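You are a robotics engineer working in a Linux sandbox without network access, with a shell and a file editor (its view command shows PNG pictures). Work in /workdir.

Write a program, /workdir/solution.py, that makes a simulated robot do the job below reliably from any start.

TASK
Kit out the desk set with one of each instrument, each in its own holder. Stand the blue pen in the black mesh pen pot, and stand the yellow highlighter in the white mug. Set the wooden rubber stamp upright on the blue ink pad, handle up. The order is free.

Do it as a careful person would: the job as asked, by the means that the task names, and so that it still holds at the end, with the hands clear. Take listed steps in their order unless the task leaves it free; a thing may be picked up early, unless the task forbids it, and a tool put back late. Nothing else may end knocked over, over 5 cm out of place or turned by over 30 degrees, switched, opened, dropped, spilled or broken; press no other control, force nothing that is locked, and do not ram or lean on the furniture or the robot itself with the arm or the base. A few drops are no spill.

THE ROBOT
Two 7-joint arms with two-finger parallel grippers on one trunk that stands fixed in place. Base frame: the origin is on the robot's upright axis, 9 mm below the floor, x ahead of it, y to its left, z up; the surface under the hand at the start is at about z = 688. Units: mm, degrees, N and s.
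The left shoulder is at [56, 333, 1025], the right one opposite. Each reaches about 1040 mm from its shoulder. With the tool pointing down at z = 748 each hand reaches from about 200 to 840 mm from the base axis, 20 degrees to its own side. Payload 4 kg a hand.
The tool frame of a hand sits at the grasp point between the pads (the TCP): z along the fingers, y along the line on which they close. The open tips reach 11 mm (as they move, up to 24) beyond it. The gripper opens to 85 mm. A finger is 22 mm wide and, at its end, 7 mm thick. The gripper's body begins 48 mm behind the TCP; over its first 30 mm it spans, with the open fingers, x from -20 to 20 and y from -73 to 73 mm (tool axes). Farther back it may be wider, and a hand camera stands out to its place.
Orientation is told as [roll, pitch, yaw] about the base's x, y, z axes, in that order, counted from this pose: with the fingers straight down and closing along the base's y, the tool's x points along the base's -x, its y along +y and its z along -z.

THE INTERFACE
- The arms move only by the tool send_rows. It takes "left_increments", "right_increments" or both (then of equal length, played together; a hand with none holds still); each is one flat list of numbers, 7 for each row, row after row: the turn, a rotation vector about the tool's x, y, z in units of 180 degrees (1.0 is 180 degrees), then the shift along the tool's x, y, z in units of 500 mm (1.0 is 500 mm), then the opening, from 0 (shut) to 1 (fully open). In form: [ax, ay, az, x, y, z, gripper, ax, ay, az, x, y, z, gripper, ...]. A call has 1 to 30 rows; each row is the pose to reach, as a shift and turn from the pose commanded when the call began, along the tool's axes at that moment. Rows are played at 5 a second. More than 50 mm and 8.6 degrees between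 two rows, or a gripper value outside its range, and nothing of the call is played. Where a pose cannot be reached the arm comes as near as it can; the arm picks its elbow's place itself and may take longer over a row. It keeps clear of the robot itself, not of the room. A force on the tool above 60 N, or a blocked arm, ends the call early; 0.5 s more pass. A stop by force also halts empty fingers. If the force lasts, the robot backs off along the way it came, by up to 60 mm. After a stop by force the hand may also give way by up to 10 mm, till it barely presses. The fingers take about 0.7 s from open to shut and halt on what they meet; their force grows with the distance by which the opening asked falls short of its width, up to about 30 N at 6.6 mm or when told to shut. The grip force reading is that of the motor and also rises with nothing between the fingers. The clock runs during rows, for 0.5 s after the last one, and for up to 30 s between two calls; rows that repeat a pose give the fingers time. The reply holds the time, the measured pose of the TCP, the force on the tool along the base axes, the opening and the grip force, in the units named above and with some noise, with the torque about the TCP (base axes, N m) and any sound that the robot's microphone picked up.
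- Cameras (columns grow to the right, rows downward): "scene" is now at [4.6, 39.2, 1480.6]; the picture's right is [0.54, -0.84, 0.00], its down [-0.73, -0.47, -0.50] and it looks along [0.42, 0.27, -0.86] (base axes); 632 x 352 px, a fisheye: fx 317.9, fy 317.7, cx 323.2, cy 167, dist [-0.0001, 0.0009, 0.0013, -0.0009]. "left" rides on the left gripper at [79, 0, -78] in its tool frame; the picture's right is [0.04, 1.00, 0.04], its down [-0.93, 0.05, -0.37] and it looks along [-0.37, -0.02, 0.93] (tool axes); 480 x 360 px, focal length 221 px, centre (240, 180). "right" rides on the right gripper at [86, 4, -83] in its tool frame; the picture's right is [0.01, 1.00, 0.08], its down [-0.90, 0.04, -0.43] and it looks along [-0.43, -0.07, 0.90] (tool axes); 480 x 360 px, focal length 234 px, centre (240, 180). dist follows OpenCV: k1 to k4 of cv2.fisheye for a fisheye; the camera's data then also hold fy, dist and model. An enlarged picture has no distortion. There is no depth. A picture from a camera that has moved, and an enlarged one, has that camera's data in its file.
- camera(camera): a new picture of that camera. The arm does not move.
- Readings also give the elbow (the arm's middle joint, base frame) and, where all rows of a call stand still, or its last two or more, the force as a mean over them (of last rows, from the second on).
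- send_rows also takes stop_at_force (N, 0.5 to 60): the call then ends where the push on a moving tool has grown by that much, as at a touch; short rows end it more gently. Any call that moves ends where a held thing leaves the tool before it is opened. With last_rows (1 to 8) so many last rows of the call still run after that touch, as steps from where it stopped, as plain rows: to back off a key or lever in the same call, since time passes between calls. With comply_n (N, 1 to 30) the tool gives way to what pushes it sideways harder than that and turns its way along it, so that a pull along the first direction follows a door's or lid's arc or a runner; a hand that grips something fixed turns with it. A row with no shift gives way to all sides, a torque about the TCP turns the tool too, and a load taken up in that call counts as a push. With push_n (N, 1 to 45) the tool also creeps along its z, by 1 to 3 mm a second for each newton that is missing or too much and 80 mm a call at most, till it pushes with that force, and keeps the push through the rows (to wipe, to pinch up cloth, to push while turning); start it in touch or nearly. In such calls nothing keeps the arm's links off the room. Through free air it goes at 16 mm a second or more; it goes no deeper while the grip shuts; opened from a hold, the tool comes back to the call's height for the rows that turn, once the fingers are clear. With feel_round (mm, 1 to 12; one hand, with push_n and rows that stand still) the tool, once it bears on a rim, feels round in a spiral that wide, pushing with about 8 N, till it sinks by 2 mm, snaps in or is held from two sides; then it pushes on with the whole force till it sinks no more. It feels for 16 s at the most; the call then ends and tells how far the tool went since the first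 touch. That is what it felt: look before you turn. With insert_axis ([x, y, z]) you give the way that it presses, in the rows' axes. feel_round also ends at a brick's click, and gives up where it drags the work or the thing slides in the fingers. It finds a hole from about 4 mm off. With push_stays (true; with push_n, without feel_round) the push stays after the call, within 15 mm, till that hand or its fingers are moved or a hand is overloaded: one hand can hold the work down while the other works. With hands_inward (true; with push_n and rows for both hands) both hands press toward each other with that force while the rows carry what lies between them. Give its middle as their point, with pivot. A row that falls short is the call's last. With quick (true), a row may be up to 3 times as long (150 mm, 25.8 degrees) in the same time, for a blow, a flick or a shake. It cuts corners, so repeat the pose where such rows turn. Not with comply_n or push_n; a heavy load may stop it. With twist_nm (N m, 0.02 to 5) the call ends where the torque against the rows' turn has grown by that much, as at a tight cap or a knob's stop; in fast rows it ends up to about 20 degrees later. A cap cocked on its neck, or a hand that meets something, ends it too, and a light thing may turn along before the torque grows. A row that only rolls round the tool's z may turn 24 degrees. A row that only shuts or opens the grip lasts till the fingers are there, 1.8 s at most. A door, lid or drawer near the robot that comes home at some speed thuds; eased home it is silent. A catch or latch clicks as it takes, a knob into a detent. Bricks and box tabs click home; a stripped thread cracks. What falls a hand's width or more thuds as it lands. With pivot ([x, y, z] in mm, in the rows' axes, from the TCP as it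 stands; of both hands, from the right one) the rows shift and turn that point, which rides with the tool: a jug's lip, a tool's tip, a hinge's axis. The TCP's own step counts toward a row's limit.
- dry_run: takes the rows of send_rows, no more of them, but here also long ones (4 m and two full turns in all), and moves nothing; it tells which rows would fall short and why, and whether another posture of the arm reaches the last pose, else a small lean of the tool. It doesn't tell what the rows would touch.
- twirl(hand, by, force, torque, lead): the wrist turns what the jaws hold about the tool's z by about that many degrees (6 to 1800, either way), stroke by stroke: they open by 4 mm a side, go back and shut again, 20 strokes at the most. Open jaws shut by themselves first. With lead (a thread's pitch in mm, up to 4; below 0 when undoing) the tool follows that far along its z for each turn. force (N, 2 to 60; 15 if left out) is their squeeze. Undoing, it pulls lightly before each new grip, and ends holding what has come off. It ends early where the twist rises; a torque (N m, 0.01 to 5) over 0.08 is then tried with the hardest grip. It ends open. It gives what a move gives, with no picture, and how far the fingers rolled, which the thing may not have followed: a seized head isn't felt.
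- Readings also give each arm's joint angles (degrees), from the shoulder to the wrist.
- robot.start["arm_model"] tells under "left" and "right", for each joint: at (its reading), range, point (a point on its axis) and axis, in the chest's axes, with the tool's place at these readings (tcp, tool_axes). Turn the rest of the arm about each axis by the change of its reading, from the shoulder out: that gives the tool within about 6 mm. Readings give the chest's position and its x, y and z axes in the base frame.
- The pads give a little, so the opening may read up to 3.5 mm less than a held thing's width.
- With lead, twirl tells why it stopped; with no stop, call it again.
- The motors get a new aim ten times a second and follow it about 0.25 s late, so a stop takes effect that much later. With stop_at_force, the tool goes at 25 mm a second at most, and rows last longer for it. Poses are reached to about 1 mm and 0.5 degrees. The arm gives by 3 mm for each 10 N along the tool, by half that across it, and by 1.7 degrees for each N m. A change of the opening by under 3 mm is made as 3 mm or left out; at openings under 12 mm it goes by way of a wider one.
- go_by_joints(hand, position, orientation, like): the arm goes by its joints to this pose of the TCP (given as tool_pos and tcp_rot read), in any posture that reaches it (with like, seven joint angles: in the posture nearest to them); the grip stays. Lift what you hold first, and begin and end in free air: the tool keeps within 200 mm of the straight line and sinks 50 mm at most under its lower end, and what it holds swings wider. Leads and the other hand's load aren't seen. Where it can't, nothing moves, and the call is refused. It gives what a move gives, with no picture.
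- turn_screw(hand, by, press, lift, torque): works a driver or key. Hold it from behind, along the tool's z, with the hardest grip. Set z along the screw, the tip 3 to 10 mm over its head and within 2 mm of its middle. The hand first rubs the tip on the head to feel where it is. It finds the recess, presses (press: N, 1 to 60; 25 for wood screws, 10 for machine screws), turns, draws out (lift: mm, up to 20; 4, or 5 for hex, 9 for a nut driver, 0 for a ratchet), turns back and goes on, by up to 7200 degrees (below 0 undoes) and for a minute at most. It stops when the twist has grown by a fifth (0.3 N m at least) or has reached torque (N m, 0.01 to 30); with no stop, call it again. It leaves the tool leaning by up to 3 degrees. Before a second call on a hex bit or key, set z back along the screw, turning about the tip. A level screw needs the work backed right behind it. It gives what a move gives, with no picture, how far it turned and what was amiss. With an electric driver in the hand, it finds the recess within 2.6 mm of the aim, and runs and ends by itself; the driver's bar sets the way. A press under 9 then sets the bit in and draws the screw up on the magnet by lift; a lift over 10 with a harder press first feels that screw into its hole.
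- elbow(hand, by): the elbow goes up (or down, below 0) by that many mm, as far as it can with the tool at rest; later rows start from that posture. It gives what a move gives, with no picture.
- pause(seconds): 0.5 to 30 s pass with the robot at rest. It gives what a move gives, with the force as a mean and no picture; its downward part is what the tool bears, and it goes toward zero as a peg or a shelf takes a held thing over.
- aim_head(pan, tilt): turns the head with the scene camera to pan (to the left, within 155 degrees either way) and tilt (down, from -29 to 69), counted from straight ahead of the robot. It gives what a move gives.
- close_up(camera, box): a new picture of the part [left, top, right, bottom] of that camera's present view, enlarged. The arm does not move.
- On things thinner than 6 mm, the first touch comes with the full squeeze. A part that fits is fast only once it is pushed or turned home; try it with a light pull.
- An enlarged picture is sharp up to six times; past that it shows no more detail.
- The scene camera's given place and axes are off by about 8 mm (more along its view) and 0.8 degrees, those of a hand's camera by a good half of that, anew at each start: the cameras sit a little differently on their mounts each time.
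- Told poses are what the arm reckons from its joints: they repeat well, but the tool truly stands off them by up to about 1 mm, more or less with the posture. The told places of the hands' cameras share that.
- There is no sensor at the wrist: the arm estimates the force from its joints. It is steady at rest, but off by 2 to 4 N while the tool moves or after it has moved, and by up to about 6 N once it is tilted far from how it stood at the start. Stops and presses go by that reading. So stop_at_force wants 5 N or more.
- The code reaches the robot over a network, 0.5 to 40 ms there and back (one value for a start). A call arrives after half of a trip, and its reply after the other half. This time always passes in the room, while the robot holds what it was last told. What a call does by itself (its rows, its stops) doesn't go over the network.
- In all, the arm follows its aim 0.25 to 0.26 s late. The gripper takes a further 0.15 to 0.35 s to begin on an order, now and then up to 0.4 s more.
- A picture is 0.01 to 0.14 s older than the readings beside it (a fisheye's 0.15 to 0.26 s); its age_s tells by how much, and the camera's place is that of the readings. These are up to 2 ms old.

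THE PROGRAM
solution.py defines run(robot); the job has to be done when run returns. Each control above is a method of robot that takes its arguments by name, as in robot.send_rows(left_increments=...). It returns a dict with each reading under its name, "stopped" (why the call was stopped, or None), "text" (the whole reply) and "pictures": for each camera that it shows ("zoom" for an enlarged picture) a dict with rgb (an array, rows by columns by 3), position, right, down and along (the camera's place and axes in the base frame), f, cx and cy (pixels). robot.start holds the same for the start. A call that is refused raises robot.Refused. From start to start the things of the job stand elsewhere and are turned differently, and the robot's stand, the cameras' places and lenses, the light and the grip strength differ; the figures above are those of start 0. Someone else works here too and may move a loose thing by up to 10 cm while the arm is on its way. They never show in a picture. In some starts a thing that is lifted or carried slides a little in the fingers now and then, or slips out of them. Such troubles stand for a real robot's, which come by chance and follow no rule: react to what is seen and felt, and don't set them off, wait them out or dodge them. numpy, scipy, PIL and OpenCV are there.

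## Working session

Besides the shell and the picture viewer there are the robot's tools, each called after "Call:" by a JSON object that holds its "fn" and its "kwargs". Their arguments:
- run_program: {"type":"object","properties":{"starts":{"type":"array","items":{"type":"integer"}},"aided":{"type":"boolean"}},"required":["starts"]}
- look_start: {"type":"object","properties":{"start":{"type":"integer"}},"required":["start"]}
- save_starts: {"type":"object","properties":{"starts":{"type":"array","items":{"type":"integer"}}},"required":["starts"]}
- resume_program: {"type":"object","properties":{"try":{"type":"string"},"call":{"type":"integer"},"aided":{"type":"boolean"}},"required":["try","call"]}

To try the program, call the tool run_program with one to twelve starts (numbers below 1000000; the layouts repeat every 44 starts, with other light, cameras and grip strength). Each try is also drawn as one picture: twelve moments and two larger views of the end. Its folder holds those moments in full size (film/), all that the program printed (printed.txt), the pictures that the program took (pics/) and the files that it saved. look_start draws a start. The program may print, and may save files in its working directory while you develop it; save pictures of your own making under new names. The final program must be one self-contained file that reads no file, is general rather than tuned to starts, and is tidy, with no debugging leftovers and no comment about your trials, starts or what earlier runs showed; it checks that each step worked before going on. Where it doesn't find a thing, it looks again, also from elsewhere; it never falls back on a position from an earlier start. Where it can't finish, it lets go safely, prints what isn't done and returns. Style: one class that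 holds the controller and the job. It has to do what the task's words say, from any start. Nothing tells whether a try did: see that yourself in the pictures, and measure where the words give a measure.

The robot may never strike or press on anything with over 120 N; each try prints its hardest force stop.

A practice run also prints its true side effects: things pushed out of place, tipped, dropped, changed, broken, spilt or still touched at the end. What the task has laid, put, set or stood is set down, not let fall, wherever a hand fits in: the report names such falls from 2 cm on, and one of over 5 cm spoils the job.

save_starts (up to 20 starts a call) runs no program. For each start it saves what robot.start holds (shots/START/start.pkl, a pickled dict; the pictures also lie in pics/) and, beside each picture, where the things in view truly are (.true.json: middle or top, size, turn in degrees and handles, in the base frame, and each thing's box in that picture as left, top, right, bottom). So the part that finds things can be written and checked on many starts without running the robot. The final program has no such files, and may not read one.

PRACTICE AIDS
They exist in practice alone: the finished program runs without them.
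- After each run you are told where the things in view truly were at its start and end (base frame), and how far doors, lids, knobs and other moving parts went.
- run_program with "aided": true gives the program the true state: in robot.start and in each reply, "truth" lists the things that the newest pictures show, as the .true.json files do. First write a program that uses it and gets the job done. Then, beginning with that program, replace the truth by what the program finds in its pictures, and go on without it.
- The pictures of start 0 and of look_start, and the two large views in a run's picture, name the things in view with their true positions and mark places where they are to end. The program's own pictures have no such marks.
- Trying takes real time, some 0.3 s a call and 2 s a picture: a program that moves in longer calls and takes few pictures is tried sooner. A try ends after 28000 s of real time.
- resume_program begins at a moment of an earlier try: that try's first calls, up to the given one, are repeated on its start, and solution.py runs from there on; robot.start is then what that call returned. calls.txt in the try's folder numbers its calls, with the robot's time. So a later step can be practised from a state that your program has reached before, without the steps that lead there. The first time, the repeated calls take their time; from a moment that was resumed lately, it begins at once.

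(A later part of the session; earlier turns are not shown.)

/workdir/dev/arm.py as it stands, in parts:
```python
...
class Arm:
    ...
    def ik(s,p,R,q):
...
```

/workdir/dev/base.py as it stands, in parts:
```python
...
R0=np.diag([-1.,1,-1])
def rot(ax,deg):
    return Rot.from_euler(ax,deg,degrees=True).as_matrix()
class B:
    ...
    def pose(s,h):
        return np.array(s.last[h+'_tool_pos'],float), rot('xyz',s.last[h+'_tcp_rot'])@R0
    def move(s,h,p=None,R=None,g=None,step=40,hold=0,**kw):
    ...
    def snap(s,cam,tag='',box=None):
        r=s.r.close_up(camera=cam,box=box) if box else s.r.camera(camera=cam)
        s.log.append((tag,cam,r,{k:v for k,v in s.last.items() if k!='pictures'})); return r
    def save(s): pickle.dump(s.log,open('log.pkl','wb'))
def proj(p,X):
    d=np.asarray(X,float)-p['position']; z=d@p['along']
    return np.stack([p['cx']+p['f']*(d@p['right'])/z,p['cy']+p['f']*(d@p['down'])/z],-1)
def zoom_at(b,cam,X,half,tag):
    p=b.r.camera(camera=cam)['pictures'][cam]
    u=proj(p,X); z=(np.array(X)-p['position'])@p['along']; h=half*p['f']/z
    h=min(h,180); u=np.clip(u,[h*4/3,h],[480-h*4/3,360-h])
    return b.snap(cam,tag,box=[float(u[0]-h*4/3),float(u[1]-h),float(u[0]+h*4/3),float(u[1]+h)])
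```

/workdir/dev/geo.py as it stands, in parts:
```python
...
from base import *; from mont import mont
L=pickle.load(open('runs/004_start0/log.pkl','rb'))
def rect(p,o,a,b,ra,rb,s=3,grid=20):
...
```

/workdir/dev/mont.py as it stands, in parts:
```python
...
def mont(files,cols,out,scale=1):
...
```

View /workdir/dev/m1.png

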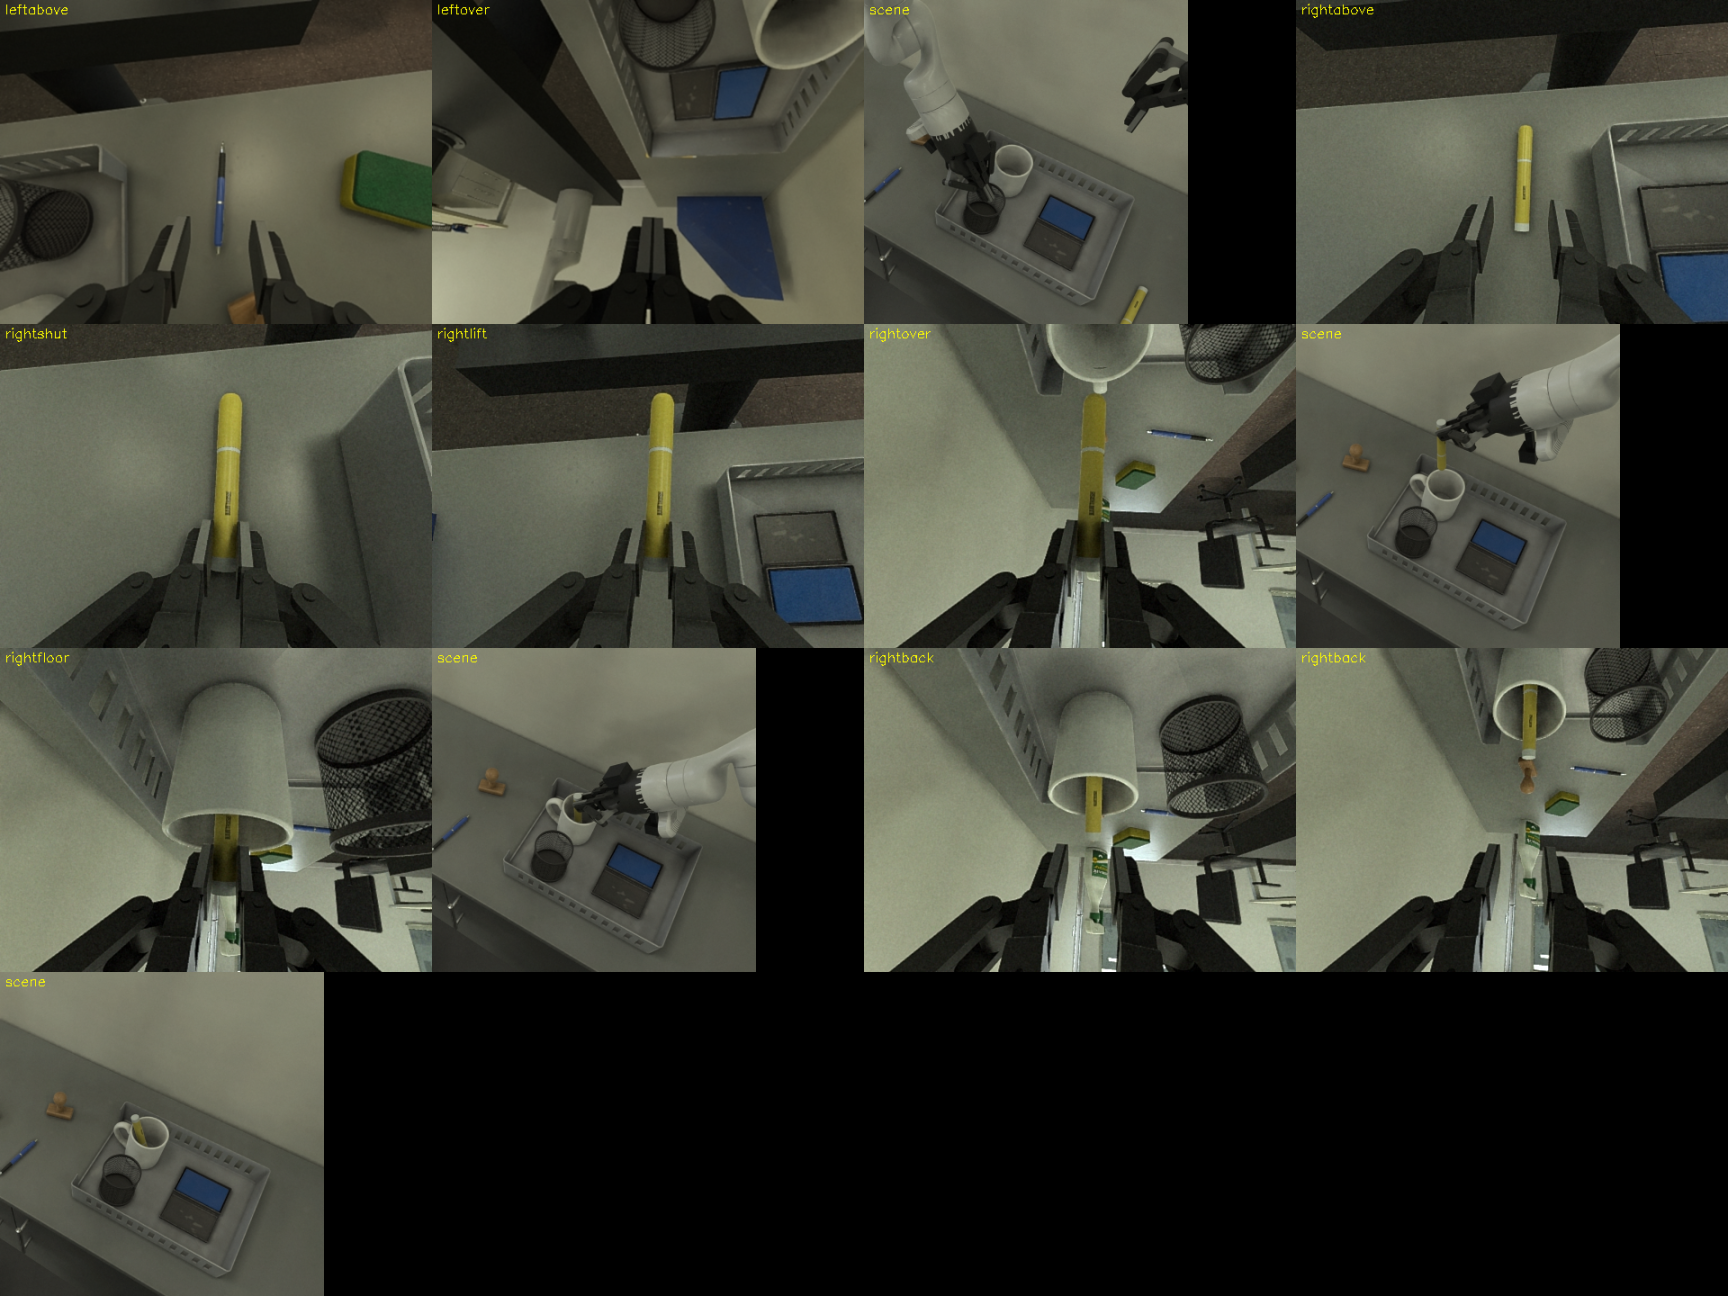

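```bash
cd /workdir; cat dev/base.py dev/arm.py > solution.py; cat >> solution.py <<'E'
np.set_printoptions(precision=1,suppress=True)
Z=np.array([0,0,1.])
def frame(az,th):
    d=rot('z',az)[:,0]; th=np.radians(th)
    z=-np.cos(th)*Z+np.sin(th)*d; x=np.cos(th)*d+np.sin(th)*Z; return np.stack([x,np.cross(z,x),z],1)
def run(robot):
    b=B(robot); arms={h:Arm(robot.start,h) for h in('left','right')}
    T={}
    def upd(r):
        for t in r.get('truth',[]): T[t['name']+('_top' if 'top' in t else '')]=t
    upd(robot.start)
    def go(h,p,R):
        q,e=arms[h].ik(np.array(p),R,[0,30,0,90,0,60,0]); qk=q[0]
        b.last=robot.go_by_joints(hand=h,position=[float(x) for x in p],orientation=Rot.from_matrix(R@R0).as_euler('xyz',degrees=True).tolist(),like=qk.tolist())
        if b.last['stopped']: print(b.last['stopped'])
        b.cmd[h]=(np.array(p,float),R)
    def zooms(h,p,tag,names):
        for n,half in names:
            if n not in T: continue
            X=np.array(T[n].get('centre',T[n].get('top'))); u=proj(p,X)
            if not(15<u[0]<465 and 15<u[1]<345): continue
            hh=min(180,max(30,half*p['f']/((X-p['position'])@p['along']))); u=np.clip(u,[hh*4/3,hh],[480-hh*4/3,360-hh])
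            upd(b.snap(h,tag+':'+n,box=[float(u[0]-hh*4/3),float(u[1]-hh),float(u[0]+hh*4/3),float(u[1]+hh)]))
    ALL=[('ink pad_top',70),('out tray',190),('pen',100),('highlighter',90),('rubber stamp',70)]
    for h in arms:
        r=b.snap(h,'start'); p=r['pictures'][h]; o,R=b.pose(h)
        zoom_at(b,h,o+R@[0,0,5],52,'fingers')
        zooms(h,p,'start',ALL[:1])
    for h,s in(('left',1),('right',-1)):
        p=b.cmd[h][0]; b.move(h,[min(p[0],400),p[1],1190])
    for h,s in sorted((('left',1),('right',-1)),key=lambda a:a[1]*b.cmd[a[0]][0][1]):
        go(h,[370,s*170,1190],frame(0,35))
    for h in arms:
        r=b.snap(h,'park'); upd(r); zooms(h,r['pictures'][h],'park',ALL)
    pad=T['ink pad_top']['top']; x=np.clip(pad[0]-170,330,560)
    for h,s in(('left',1),('right',-1)):
        for y,az in((600,25),(380,0)):
            go(h,[x,s*y,1190],frame(s*az,30))
            r=b.snap(h,'scan'); upd(r); zooms(h,r['pictures'][h],'scan',ALL)
    for h,s in(('left',1),('right',-1)):
        y=pad[1]+70+s*90
        if s*y<-120: continue
        go(h,[x+40,y,pad[2]+(250 if -350<y<350 else 380)],frame(-s*25,25))
        r=b.snap(h,'low'); upd(r); zooms(h,r['pictures'][h],'low',ALL)
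        go(h,[x,s*380,1190],frame(0,30))
    robot.aim_head(pan=float(np.degrees(np.arctan2(pad[1]+70,pad[0]))),tilt=55)
    upd(b.snap('scene','scene')); upd(b.snap('scene','scenezoom',box=[196,56,436,296]))
    b.log.append(('truth',None,T,robot.start['arm_model']))
    b.save()
E
```

```text
(no output)
```

Call:
{"fn": "run_program", "kwargs": {"starts": [3,4], "aided": true}}

```text
start 3: the program ran to its end; ended at 42 s after 48 calls; force stops 0; side effects: none; picture: runs/008_start3/film.png
truly, at the start (base frame, mm): pen middle [486.0, 99.0, 767.0], turned -139.0 degrees; pen pot middle [440.0, -261.0, 818.0], turned 68.0 degrees; highlighter middle [557.0, -688.0, 771.0], turned 139.0 degrees; mug middle [550.0, -298.0, 815.0], turned 68.0 degrees; rubber stamp middle [658.0, -79.0, 803.0], turned -90.0 degrees; ink pad top [470.0, -455.0, 780.0], turned 68.0 degrees; ink pad middle [434.0, -441.0, 774.0], turned 68.0 degrees; out tray middle [462.0, -373.0, 796.0], turned 158.0 degrees
truly, at the end (base frame, mm): pen middle [486.0, 99.0, 767.0], turned -139.0 degrees; pen pot middle [440.0, -261.0, 818.0], turned 68.0 degrees; highlighter middle [557.0, -688.0, 771.0], turned 139.0 degrees; mug middle [550.0, -298.0, 815.0], turned 68.0 degrees; rubber stamp middle [658.0, -79.0, 803.0], turned -90.0 degrees; ink pad top [470.0, -455.0, 780.0], turned 68.0 degrees; surface cleaner middle [540.0, 554.0, 903.0], turned -128.0 degrees; out tray middle [462.0, -373.0, 796.0], turned 158.0 degrees; sponge middle [461.0, 295.0, 779.0]; ink pad middle [434.0, -441.0, 774.0], turned 68.0 degrees
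truly, parts that move: surface cleaner trigger turns from 0 (shut) to 20 (open) degrees: -0 at the start, -0 to -0 on the way, -0 at the end

start 4: the program ran to its end; ended at 47 s after 49 calls; force stops 0; side effects: none; picture: runs/008_start4/film.png
truly, at the start (base frame, mm): pen middle [655.0, 304.0, 766.0], turned -28.0 degrees; pen pot middle [604.0, 19.0, 817.0], turned 83.0 degrees; highlighter middle [410.0, -505.0, 769.0], turned 130.0 degrees; mug middle [727.0, 10.0, 811.0], turned 83.0 degrees; rubber stamp middle [840.0, 422.0, 801.0], turned 84.0 degrees; ink pad top [684.0, -171.0, 780.0], turned 83.0 degrees
truly, at the end (base frame, mm): pen middle [655.0, 304.0, 766.0], turned -28.0 degrees; pen pot middle [604.0, 19.0, 817.0], turned 83.0 degrees; highlighter middle [410.0, -505.0, 769.0], turned 130.0 degrees; mug middle [727.0, 10.0, 811.0], turned 83.0 degrees; rubber stamp middle [840.0, 422.0, 801.0], turned 84.0 degrees; ink pad top [684.0, -171.0, 780.0], turned 83.0 degrees; surface cleaner trigger middle [650.0, 670.0, 997.0], turned to -0.0 degrees (shut 0.0, open 20.0); sponge middle [592.0, 424.0, 778.0]; surface cleaner middle [642.0, 632.0, 902.0], turned -101.0 degrees
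truly, parts that move: surface cleaner trigger turns from 0 (shut) to 20 (open) degrees: -0 at the start, -0 to -0 on the way, -0 at the end
```

```bash
cd /workdir; cat > dev/showlog.py <<'E'
import sys; sys.path.insert(0,'dev')
from base import *; from mont import mont
ims=[]
for d in sys.argv[2:]:
  L=pickle.load(open(d+'/log.pkl','rb'))
  for tag,cam,r,st in L:
    if tag in sys.argv[1].split(','):
        p=list(r['pictures'].values())[0]
        im=cv2.resize(p['rgb'][...,::-1],None,fx=360/p['rgb'].shape[0],fy=360/p['rgb'].shape[0]); cv2.putText(im,cam+tag,(5,15),0,.5,(0,255,255)); ims.append(im)
mont(ims,5,'dev/m1.png',0.75)
E
python3 dev/showlog.py fingers,park,scan,low,scenezoom runs/008_start3 runs/008_start4
```

```text
(no output)
```

View /workdir/dev/m1.png

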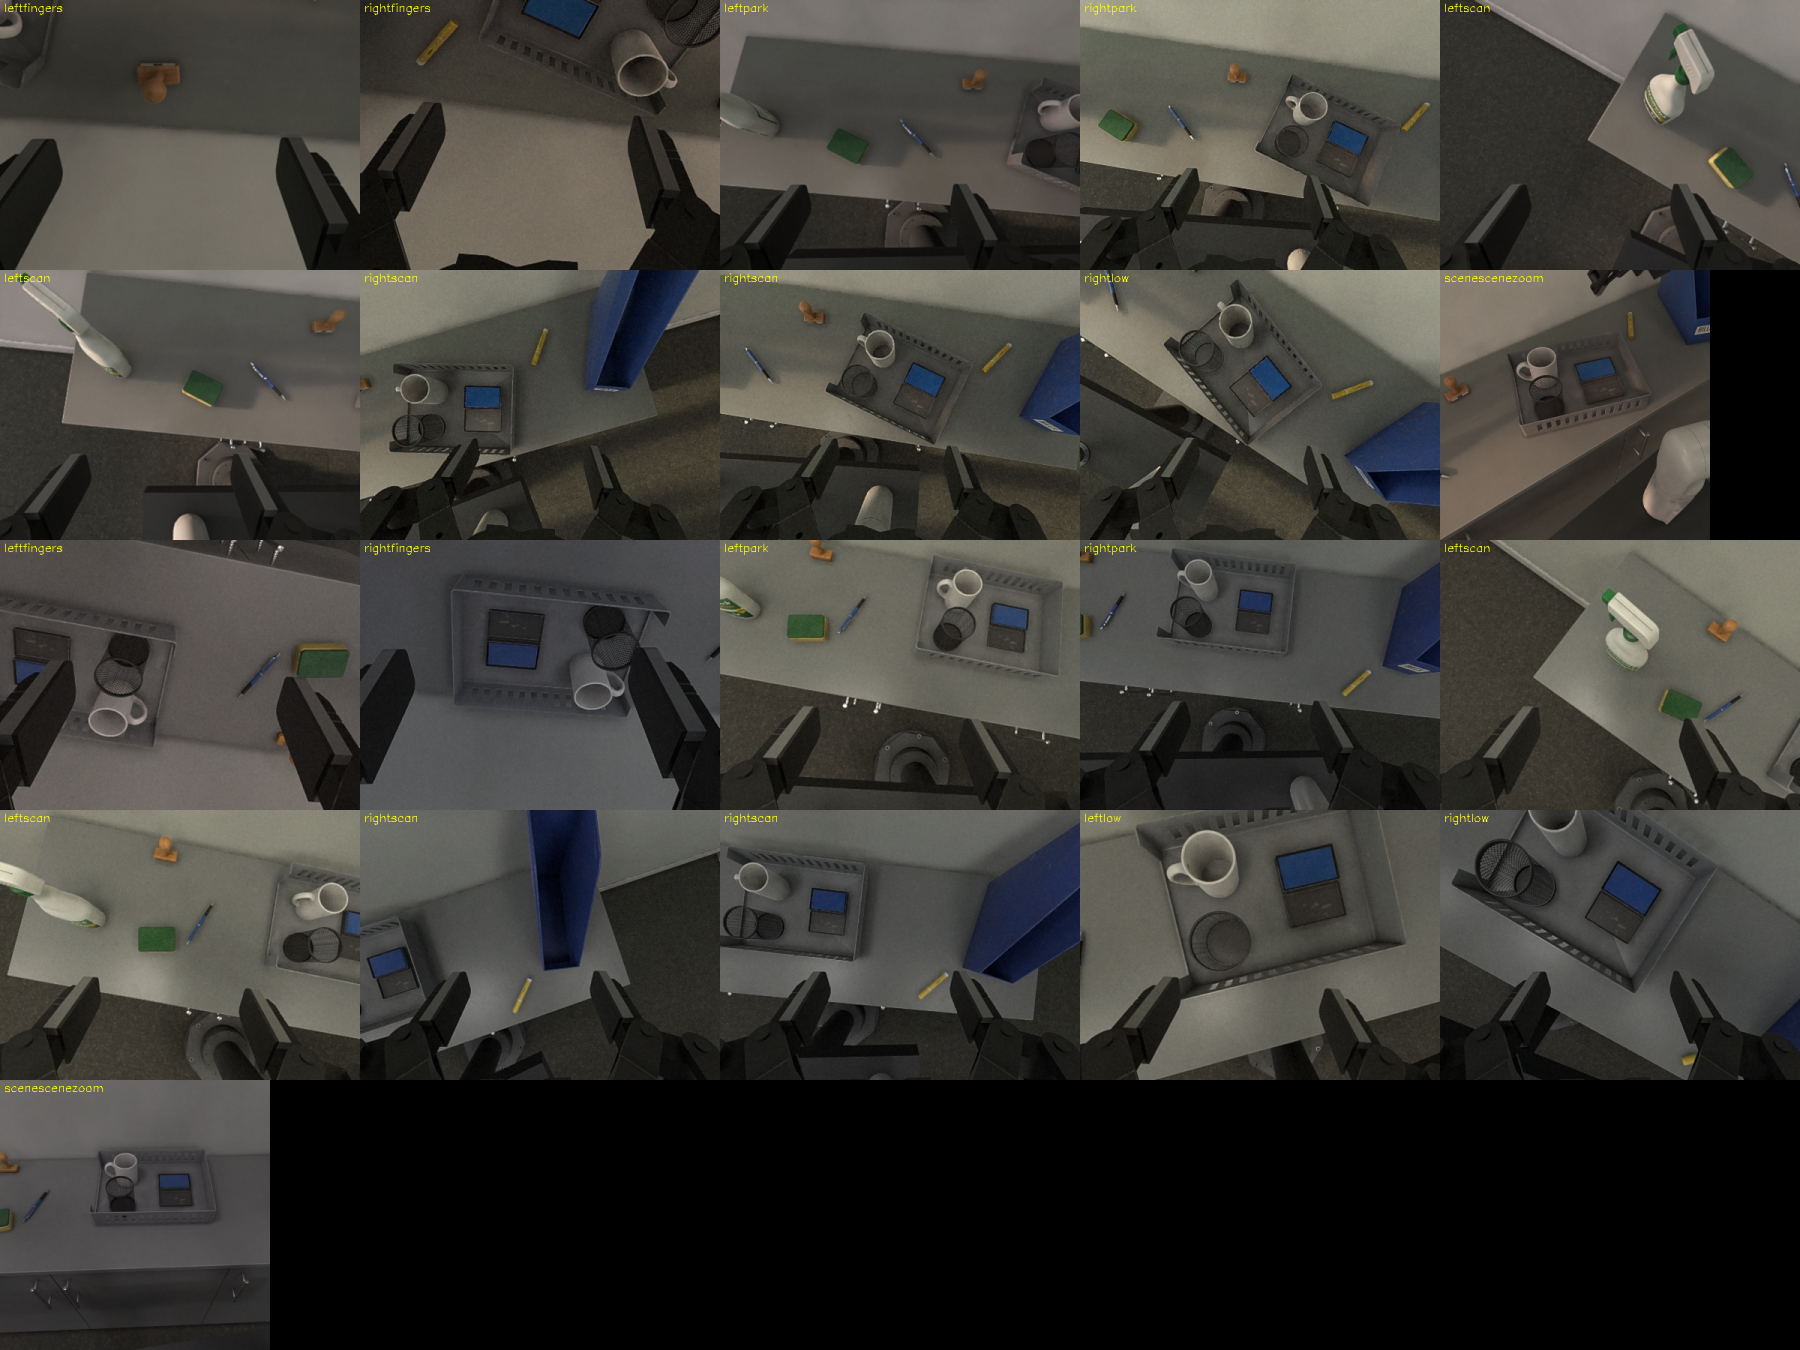

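```bash
cd /workdir; python3 - <<'E'
s=open('solution.py').read()
s=s.replace("go(h,[370,s*170,1190],frame(0,35))","go(h,[400,s*150,1190],frame(0,42))")
a=s.index("        for y,az in((600,25)"); b=s.index("    for h,s in(('left',1),('right',-1)):\n        y=pad")
s=s[:a]+'''        for k,y in enumerate((230,310,390,470,550,630,710)):
            go(h,[x+(25 if k%2 else -25),s*y,1190],frame(s*max(0,y-390)*.06,40))
            r=b.snap(h,'scan'); upd(r)
            if k%2==0: zooms(h,r['pictures'][h],'scan',ALL)
        go(h,[x,s*380,1190],frame(0,30))
'''+s[b:]
s=s.replace("x=np.clip(pad[0]-170,330,560)","x=np.clip(pad[0]-150,380,560)").replace("frame(-s*25,25)","frame(-s*25,30)")
s=s.replace("    b.log.append(('truth'","""    for pan in(-45,45):
        robot.aim_head(pan=pan,tilt=45); upd(b.snap('scene','sceneside',box=[156,16,476,336]))
    b.log.append(('truth'""")
open('solution.py','w').write(s)
E
```

```text
(no output)
```

Call:
{"fn": "run_program", "kwargs": {"starts": [1,3,4,5,9,11,12,22,23,24,25,27], "aided": true}}

```text
start 1: the program ran to its end; ended at 75 s after 101 calls; force stops 0; side effects: none; picture: runs/009_start1/film.png
truly, at the start (base frame, mm): pen middle [482.0, 376.0, 704.0], turned -40.0 degrees; pen pot middle [503.0, 106.0, 752.0], turned 81.0 degrees; highlighter middle [581.0, -399.0, 707.0], turned 133.0 degrees; mug middle [613.0, 97.0, 749.0], turned 81.0 degrees; rubber stamp middle [666.0, 235.0, 736.0], turned -136.0 degrees; ink pad top [571.0, -66.0, 715.0], turned 81.0 degrees; ink pad middle [539.0, -61.0, 710.0], turned 81.0 degrees; out tray middle [549.0, 8.0, 731.0], turned 171.0 degrees; sponge middle [493.0, 481.0, 714.0]; surface cleaner trigger middle [658.0, 640.0, 917.0], turned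 to -0.0 degrees (shut 0.0, open 20.0)
truly, at the end (base frame, mm): pen middle [482.0, 376.0, 704.0], turned -40.0 degrees; pen pot middle [503.0, 106.0, 752.0], turned 81.0 degrees; highlighter middle [581.0, -399.0, 707.0], turned 133.0 degrees; mug middle [613.0, 97.0, 749.0], turned 81.0 degrees; rubber stamp middle [666.0, 235.0, 736.0], turned -136.0 degrees; ink pad top [571.0, -66.0, 715.0], turned 81.0 degrees; surface cleaner trigger middle [658.0, 640.0, 917.0], turned to -0.0 degrees (shut 0.0, open 20.0)
truly, parts that move: surface cleaner trigger turns from 0 (shut) to 20 (open) degrees: -0 at the start, -0 to -0 on the way, -0 at the end

start 3: the program ran to its end; ended at 65 s after 87 calls; force stops 0; side effects: none; picture: runs/009_start3/film.png
truly, at the start (base frame, mm): pen middle [486.0, 99.0, 767.0], turned -139.0 degrees; pen pot middle [440.0, -261.0, 818.0], turned 68.0 degrees; highlighter middle [557.0, -688.0, 771.0], turned 139.0 degrees; mug middle [550.0, -298.0, 815.0], turned 68.0 degrees; rubber stamp middle [658.0, -79.0, 803.0], turned -90.0 degrees; ink pad top [470.0, -455.0, 780.0], turned 68.0 degrees; ink pad middle [434.0, -441.0, 774.0], turned 68.0 degrees; out tray middle [462.0, -373.0, 796.0], turned 158.0 degrees
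truly, at the end (base frame, mm): pen middle [486.0, 99.0, 767.0], turned -139.0 degrees; pen pot middle [440.0, -261.0, 818.0], turned 68.0 degrees; highlighter middle [557.0, -688.0, 771.0], turned 139.0 degrees; mug middle [550.0, -298.0, 815.0], turned 68.0 degrees; rubber stamp middle [658.0, -79.0, 803.0], turned -90.0 degrees; ink pad top [470.0, -455.0, 780.0], turned 68.0 degrees; surface cleaner trigger middle [563.0, 585.0, 998.0], turned to -0.0 degrees (shut 0.0, open 20.0); surface cleaner middle [540.0, 554.0, 903.0], turned -128.0 degrees; out tray middle [462.0, -373.0, 796.0], turned 158.0 degrees; sponge middle [461.0, 295.0, 779.0]; ink pad middle [434.0, -441.0, 774.0], turned 68.0 degrees
truly, parts that move: surface cleaner trigger turns from 0 (shut) to 20 (open) degrees: -0 at the start, -0 to -0 on the way, -0 at the end

start 4: the program ran to its end; ended at 69 s after 85 calls; force stops 0; side effects: none; picture: runs/009_start4/film.png
truly, at the start (base frame, mm): pen middle [655.0, 304.0, 766.0], turned -28.0 degrees; pen pot middle [604.0, 19.0, 817.0], turned 83.0 degrees; highlighter middle [410.0, -505.0, 769.0], turned 130.0 degrees; mug middle [727.0, 10.0, 811.0], turned 83.0 degrees; rubber stamp middle [840.0, 422.0, 801.0], turned 84.0 degrees; ink pad top [684.0, -171.0, 780.0], turned 83.0 degrees
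truly, at the end (base frame, mm): pen middle [655.0, 304.0, 766.0], turned -28.0 degrees; pen pot middle [604.0, 19.0, 817.0], turned 83.0 degrees; highlighter middle [410.0, -505.0, 769.0], turned 130.0 degrees; mug middle [727.0, 10.0, 811.0], turned 83.0 degrees; rubber stamp middle [840.0, 422.0, 801.0], turned 84.0 degrees; ink pad top [684.0, -171.0, 780.0], turned 83.0 degrees; surface cleaner trigger middle [650.0, 670.0, 997.0], turned to -0.0 degrees (shut 0.0, open 20.0); sponge middle [592.0, 424.0, 778.0]; surface cleaner middle [642.0, 632.0, 902.0], turned -101.0 degrees
truly, parts that move: surface cleaner trigger turns from 0 (shut) to 20 (open) degrees: -0 at the start, -0 to -0 on the way, -0 at the end

start 5: the program ran to its end; ended at 76 s after 99 calls; force stops 0; side effects: none; picture: runs/009_start5/film.png
truly, at the start (base frame, mm): pen middle [553.0, 285.0, 708.0], turned 157.0 degrees; pen pot middle [398.0, 33.0, 754.0], turned 99.0 degrees; highlighter middle [459.0, -315.0, 712.0], turned -169.0 degrees; mug middle [509.0, 58.0, 755.0], turned 99.0 degrees; rubber stamp middle [326.0, 368.0, 741.0], turned 120.0 degrees; ink pad top [518.0, -115.0, 720.0], turned 99.0 degrees; out tray middle [474.0, -49.0, 737.0], turned -171.0 degrees; ink pad middle [485.0, -120.0, 715.0], turned 99.0 degrees; surface cleaner trigger middle [470.0, 638.0, 920.0], turned to -0.0 degrees (shut 0.0, open 20.0); sponge middle [352.0, 474.0, 719.0]; surface cleaner middle [496.0, 614.0, 833.0], turned -43.0 degrees
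truly, at the end (base frame, mm): pen middle [553.0, 285.0, 708.0], turned 157.0 degrees; pen pot middle [398.0, 33.0, 754.0], turned 99.0 degrees; highlighter middle [459.0, -315.0, 712.0], turned -169.0 degrees; mug middle [509.0, 58.0, 755.0], turned 99.0 degrees; rubber stamp middle [326.0, 368.0, 741.0], turned 120.0 degrees; ink pad top [518.0, -115.0, 720.0], turned 99.0 degrees; surface cleaner trigger middle [470.0, 638.0, 920.0], turned to -0.0 degrees (shut 0.0, open 20.0)
truly, parts that move: surface cleaner trigger turns from 0 (shut) to 20 (open) degrees: -0 at the start, -0 to -0 on the way, -0 at the end

start 9: the program ran to its end; ended at 66 s after 85 calls; force stops 0; side effects: none; picture: runs/009_start9/film.png
truly, at the start (base frame, mm): pen middle [407.0, 260.0, 768.0], turned -55.0 degrees; pen pot middle [409.0, -103.0, 822.0], turned 88.0 degrees; highlighter middle [565.0, -558.0, 771.0], turned -131.0 degrees; mug middle [530.0, -99.0, 817.0], turned 88.0 degrees; rubber stamp middle [589.0, 262.0, 803.0], turned -152.0 degrees; ink pad top [505.0, -283.0, 780.0], turned 88.0 degrees; ink pad middle [468.0, -281.0, 774.0], turned 88.0 degrees; out tray middle [471.0, -204.0, 798.0], turned 178.0 degrees
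truly, at the end (base frame, mm): pen middle [407.0, 260.0, 768.0], turned -55.0 degrees; pen pot middle [409.0, -103.0, 822.0], turned 88.0 degrees; highlighter middle [565.0, -558.0, 771.0], turned -131.0 degrees; mug middle [530.0, -99.0, 817.0], turned 88.0 degrees; rubber stamp middle [589.0, 262.0, 803.0], turned -152.0 degrees; ink pad top [505.0, -283.0, 780.0], turned 88.0 degrees; surface cleaner trigger middle [373.0, 627.0, 999.0], turned to -0.0 degrees (shut 0.0, open 20.0); surface cleaner middle [407.0, 608.0, 904.0], turned -29.0 degrees; sponge middle [354.0, 508.0, 779.0]; ink pad middle [468.0, -281.0, 774.0], turned 88.0 degrees
truly, parts that move: surface cleaner trigger turns from 0 (shut) to 20 (open) degrees: -0 at the start, -0 to -0 on the way, -0 at the end

start 11: the program ran to its end; ended at 71 s after 91 calls; force stops 0; side effects: none; picture: runs/009_start11/film.png
truly, at the start (base frame, mm): pen middle [506.0, 156.0, 795.0], turned 150.0 degrees; pen pot middle [477.0, -38.0, 846.0], turned 96.0 degrees; highlighter middle [425.0, -424.0, 798.0], turned -93.0 degrees; mug middle [601.0, -17.0, 843.0], turned 96.0 degrees; rubber stamp middle [487.0, 418.0, 832.0], turned -161.0 degrees; ink pad top [603.0, -208.0, 811.0], turned 96.0 degrees; out tray middle [556.0, -132.0, 827.0], turned -174.0 degrees; ink pad middle [565.0, -212.0, 804.0], turned 96.0 degrees; sponge middle [410.0, 370.0, 807.0]; surface cleaner trigger middle [525.0, 566.0, 1031.0], turned to -0.0 degrees (shut 0.0, open 20.0)
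truly, at the end (base frame, mm): pen middle [506.0, 156.0, 795.0], turned 150.0 degrees; pen pot middle [477.0, -38.0, 846.0], turned 96.0 degrees; highlighter middle [425.0, -424.0, 798.0], turned -93.0 degrees; mug middle [601.0, -17.0, 843.0], turned 96.0 degrees; rubber stamp middle [487.0, 418.0, 832.0], turned -161.0 degrees; ink pad top [603.0, -208.0, 811.0], turned 96.0 degrees; surface cleaner trigger middle [525.0, 566.0, 1031.0], turned to -0.0 degrees (shut 0.0, open 20.0); surface cleaner middle [558.0, 545.0, 934.0], turned -32.0 degrees; sponge middle [410.0, 370.0, 807.0]; ink pad middle [565.0, -212.0, 804.0], turned 96.0 degrees
truly, parts that move: surface cleaner trigger turns from 0 (shut) to 20 (open) degrees: -0 at the start, -0 to -0 on the way, -0 at the end

start 12: the program ran to its end; ended at 73 s after 98 calls; force stops 0; side effects: none; picture: runs/009_start12/film.png
truly, at the start (base frame, mm): pen middle [596.0, 241.0, 670.0], turned 170.0 degrees; pen pot middle [658.0, 82.0, 713.0], turned 98.0 degrees; highlighter middle [652.0, -274.0, 673.0], turned -175.0 degrees; mug middle [751.0, 100.0, 710.0], turned 99.0 degrees; rubber stamp middle [746.0, 304.0, 702.0], turned 115.0 degrees; ink pad top [758.0, -43.0, 682.0], turned 96.0 degrees
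truly, at the end (base frame, mm): pen middle [596.0, 241.0, 670.0], turned 170.0 degrees; pen pot middle [658.0, 82.0, 713.0], turned 98.0 degrees; highlighter middle [652.0, -274.0, 673.0], turned -175.0 degrees; mug middle [751.0, 100.0, 710.0], turned 99.0 degrees; rubber stamp middle [746.0, 304.0, 702.0], turned 115.0 degrees; ink pad top [758.0, -43.0, 682.0], turned 96.0 degrees; surface cleaner trigger middle [692.0, 601.0, 873.0], turned to -0.0 degrees (shut 0.0, open 20.0)
truly, parts that move: surface cleaner trigger turns from 0 (shut) to 20 (open) degrees: -0 at the start, -0 to -0 on the way, -0 at the end

start 22: the program ran to its end; ended at 76 s after 93 calls; force stops 0; side effects: none; picture: runs/009_start22/film.png
truly, at the start (base frame, mm): pen middle [393.0, 408.0, 773.0], turned 76.0 degrees; pen pot middle [495.0, 158.0, 824.0], turned 73.0 degrees; highlighter middle [327.0, -39.0, 777.0], turned -108.0 degrees; mug middle [604.0, 133.0, 822.0], turned 73.0 degrees; rubber stamp middle [554.0, 434.0, 809.0], turned 89.0 degrees; ink pad top [545.0, -27.0, 785.0], turned 73.0 degrees; ink pad middle [506.0, -15.0, 780.0], turned 73.0 degrees; out tray middle [526.0, 53.0, 801.0], turned 163.0 degrees; sponge middle [482.0, 486.0, 785.0]; surface cleaner trigger middle [560.0, 696.0, 1005.0], turned to -0.0 degrees (shut 0.0, open 20.0); surface cleaner middle [553.0, 658.0, 910.0], turned -100.0 degrees
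truly, at the end (base frame, mm): pen middle [393.0, 408.0, 773.0], turned 76.0 degrees; pen pot middle [495.0, 158.0, 824.0], turned 73.0 degrees; highlighter middle [327.0, -39.0, 777.0], turned -108.0 degrees; mug middle [604.0, 133.0, 822.0], turned 73.0 degrees; rubber stamp middle [554.0, 434.0, 809.0], turned 89.0 degrees; ink pad top [545.0, -27.0, 785.0], turned 73.0 degrees; surface cleaner trigger middle [560.0, 696.0, 1005.0], turned to -0.0 degrees (shut 0.0, open 20.0); sponge middle [482.0, 486.0, 785.0]
truly, parts that move: surface cleaner trigger turns from 0 (shut) to 20 (open) degrees: -0 at the start, -0 to -0 on the way, -0 at the end

start 23: the program ran to its end; ended at 73 s after 86 calls; force stops 0; side effects: none; picture: runs/009_start23/film.png
truly, at the start (base frame, mm): pen middle [621.0, 321.0, 774.0], turned -6.0 degrees; pen pot middle [579.0, 189.0, 828.0], turned 84.0 degrees; highlighter middle [433.0, -340.0, 777.0], turned -73.0 degrees; mug middle [703.0, 185.0, 824.0], turned 84.0 degrees; rubber stamp middle [884.0, 353.0, 809.0], turned -79.0 degrees; ink pad top [665.0, 0.0, 786.0], turned 84.0 degrees
truly, at the end (base frame, mm): pen middle [621.0, 321.0, 774.0], turned -6.0 degrees; pen pot middle [579.0, 189.0, 828.0], turned 84.0 degrees; highlighter middle [433.0, -340.0, 777.0], turned -73.0 degrees; mug middle [703.0, 185.0, 824.0], turned 84.0 degrees; rubber stamp middle [884.0, 353.0, 809.0], turned -79.0 degrees; ink pad top [665.0, 0.0, 786.0], turned 84.0 degrees; surface cleaner trigger middle [700.0, 684.0, 1006.0], turned to -0.0 degrees (shut 0.0, open 20.0); sponge middle [634.0, 518.0, 785.0]
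truly, parts that move: surface cleaner trigger turns from 0 (shut) to 20 (open) degrees: -0 at the start, -0 to -0 on the way, -0 at the end

start 24: the program ran to its end; ended at 69 s after 90 calls; force stops 0; side effects: none; picture: runs/009_start24/film.png
truly, at the start (base frame, mm): pen middle [641.0, 480.0, 790.0], turned -32.0 degrees; pen pot middle [461.0, 289.0, 844.0], turned 82.0 degrees; highlighter middle [416.0, -262.0, 793.0], turned 31.0 degrees; mug middle [577.0, 281.0, 837.0], turned 82.0 degrees; rubber stamp middle [530.0, 667.0, 826.0], turned -21.0 degrees; ink pad top [540.0, 107.0, 804.0], turned 82.0 degrees; ink pad middle [501.0, 112.0, 797.0], turned 82.0 degrees; out tray middle [511.0, 186.0, 819.0], turned 172.0 degrees; surface cleaner trigger middle [450.0, 773.0, 1024.0], turned to -0.0 degrees (shut 0.0, open 20.0); sponge middle [434.0, 537.0, 802.0]; surface cleaner middle [487.0, 760.0, 928.0], turned -19.0 degrees
truly, at the end (base frame, mm): pen middle [641.0, 480.0, 790.0], turned -32.0 degrees; pen pot middle [461.0, 289.0, 844.0], turned 82.0 degrees; highlighter middle [416.0, -262.0, 793.0], turned 31.0 degrees; mug middle [577.0, 281.0, 837.0], turned 82.0 degrees; rubber stamp middle [530.0, 667.0, 826.0], turned -21.0 degrees; ink pad top [540.0, 107.0, 804.0], turned 82.0 degrees; sponge middle [434.0, 537.0, 802.0]; surface cleaner trigger middle [450.0, 773.0, 1024.0], turned to -0.0 degrees (shut 0.0, open 20.0); magazine file middle [594.0, -631.0, 942.0], turned -88.0 degrees
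truly, parts that move: surface cleaner trigger turns from 0 (shut) to 20 (open) degrees: -0 at the start, -0 to -0 on the way, -0 at the end

start 25: the program ran to its end; ended at 78 s after 96 calls; force stops 0; side effects: none; picture: runs/009_start25/film.png
truly, at the start (base frame, mm): pen middle [423.0, 179.0, 690.0], turned -175.0 degrees; pen pot middle [405.0, 60.0, 736.0], turned 90.0 degrees; highlighter middle [430.0, -387.0, 694.0], turned 116.0 degrees; mug middle [505.0, 68.0, 736.0], turned 90.0 degrees; rubber stamp middle [500.0, 400.0, 721.0], turned 36.0 degrees; ink pad top [492.0, -86.0, 701.0], turned 90.0 degrees; ink pad middle [460.0, -86.0, 696.0], turned 90.0 degrees; out tray middle [459.0, -22.0, 715.0], turned 180.0 degrees
truly, at the end (base frame, mm): pen middle [423.0, 179.0, 690.0], turned -175.0 degrees; pen pot middle [405.0, 60.0, 736.0], turned 90.0 degrees; highlighter middle [430.0, -387.0, 694.0], turned 116.0 degrees; mug middle [505.0, 68.0, 736.0], turned 90.0 degrees; rubber stamp middle [500.0, 400.0, 721.0], turned 36.0 degrees; ink pad top [492.0, -86.0, 701.0], turned 90.0 degrees; surface cleaner trigger middle [405.0, 698.0, 895.0], turned to -0.0 degrees (shut 0.0, open 20.0)
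truly, parts that move: surface cleaner trigger turns from 0 (shut) to 20 (open) degrees: -0 at the start, -0 to -0 on the way, -0 at the end

start 27: the program ran to its end; ended at 74 s after 99 calls; force stops 0; side effects: none; picture: runs/009_start27/film.png
truly, at the start (base frame, mm): pen middle [490.0, 64.0, 707.0], turned -79.0 degrees; pen pot middle [614.0, 22.0, 756.0], turned 103.0 degrees; highlighter middle [685.0, -359.0, 711.0], turned 130.0 degrees; mug middle [711.0, 54.0, 754.0], turned 103.0 degrees; rubber stamp middle [578.0, 344.0, 740.0], turned -151.0 degrees; ink pad top [734.0, -101.0, 719.0], turned 103.0 degrees; ink pad middle [703.0, -109.0, 713.0], turned 103.0 degrees; out tray middle [688.0, -46.0, 732.0], turned -167.0 degrees; magazine file middle [726.0, -486.0, 856.0], turned -105.0 degrees
truly, at the end (base frame, mm): pen middle [490.0, 64.0, 707.0], turned -79.0 degrees; pen pot middle [614.0, 22.0, 756.0], turned 103.0 degrees; highlighter middle [685.0, -359.0, 711.0], turned 130.0 degrees; mug middle [711.0, 54.0, 754.0], turned 103.0 degrees; rubber stamp middle [578.0, 344.0, 740.0], turned -151.0 degrees; ink pad top [734.0, -101.0, 719.0], turned 103.0 degrees; magazine file middle [726.0, -486.0, 856.0], turned -105.0 degrees
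truly, parts that move: surface cleaner trigger turns from 0 (shut) to 20 (open) degrees: -0 at the start, -0 to -0 on the way, -0 at the end
```

```bash
cd /workdir; cat > dev/data.py <<'E'
import sys,glob,json; sys.path.insert(0,'/workdir/dev')
from base import *; from mont import mont
np.set_printoptions(precision=1,suppress=True,linewidth=200)
RUNS=sorted(glob.glob('/workdir/runs/009_*'),key=lambda s:int(s.split('start')[1]))
def load(d):
    L=pickle.load(open(d+'/log.pkl','rb')); V=[]
    for tag,cam,r,st in L:
        if tag=='truth': T=r; continue
        p=dict(list(r['pictures'].values())[0]); p.update(tag=tag,cam=cam,state=st); V.append(p)
    return V,T
E
cat > dev/st.py <<'E'
from data import *
out=[]
for d in RUNS:
    V,T=load(d); zt=T['pen']['foot_top_z'][0]
    xs=np.arange(1000,200,-3.); ys=np.arange(950,-950,-3.)
    G=np.stack(np.broadcast_arrays(xs[:,None],ys[None],zt),-1)
    S=[]
    for p in V:
        if p['tag'] in('park','scan'):
            u=proj(p,G).astype(np.float32); im=p['rgb'].astype(np.float32); im=im/np.median(im[40:160,120:360],axis=(0,1))*110; im[215:]=np.nan
            S.append(cv2.remap(im,u[...,0],u[...,1],cv2.INTER_LINEAR,borderValue=(np.nan,)*3))
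    out.append(np.nan_to_num(np.nanmedian(S,0)).clip(0,255).astype(np.uint8)[...,::-1])
    print([p['f'] for p in V if p['tag']=='start'])
mont(out,3,'dev/m1.png')
E
python3 -W ignore dev/st.py | tr '\n' ' '
```

```text
[203.0, 227.8] [244.0, 220.3] [250.4, 213.9] [232.4, 229.6] [242.2, 207.2] [235.7, 241.8] [237.0, 223.5] [234.6, 235.7] [213.8, 243.3] [216.6, 251.9] [215.7, 242.8] [249.1, 210.6] 
```

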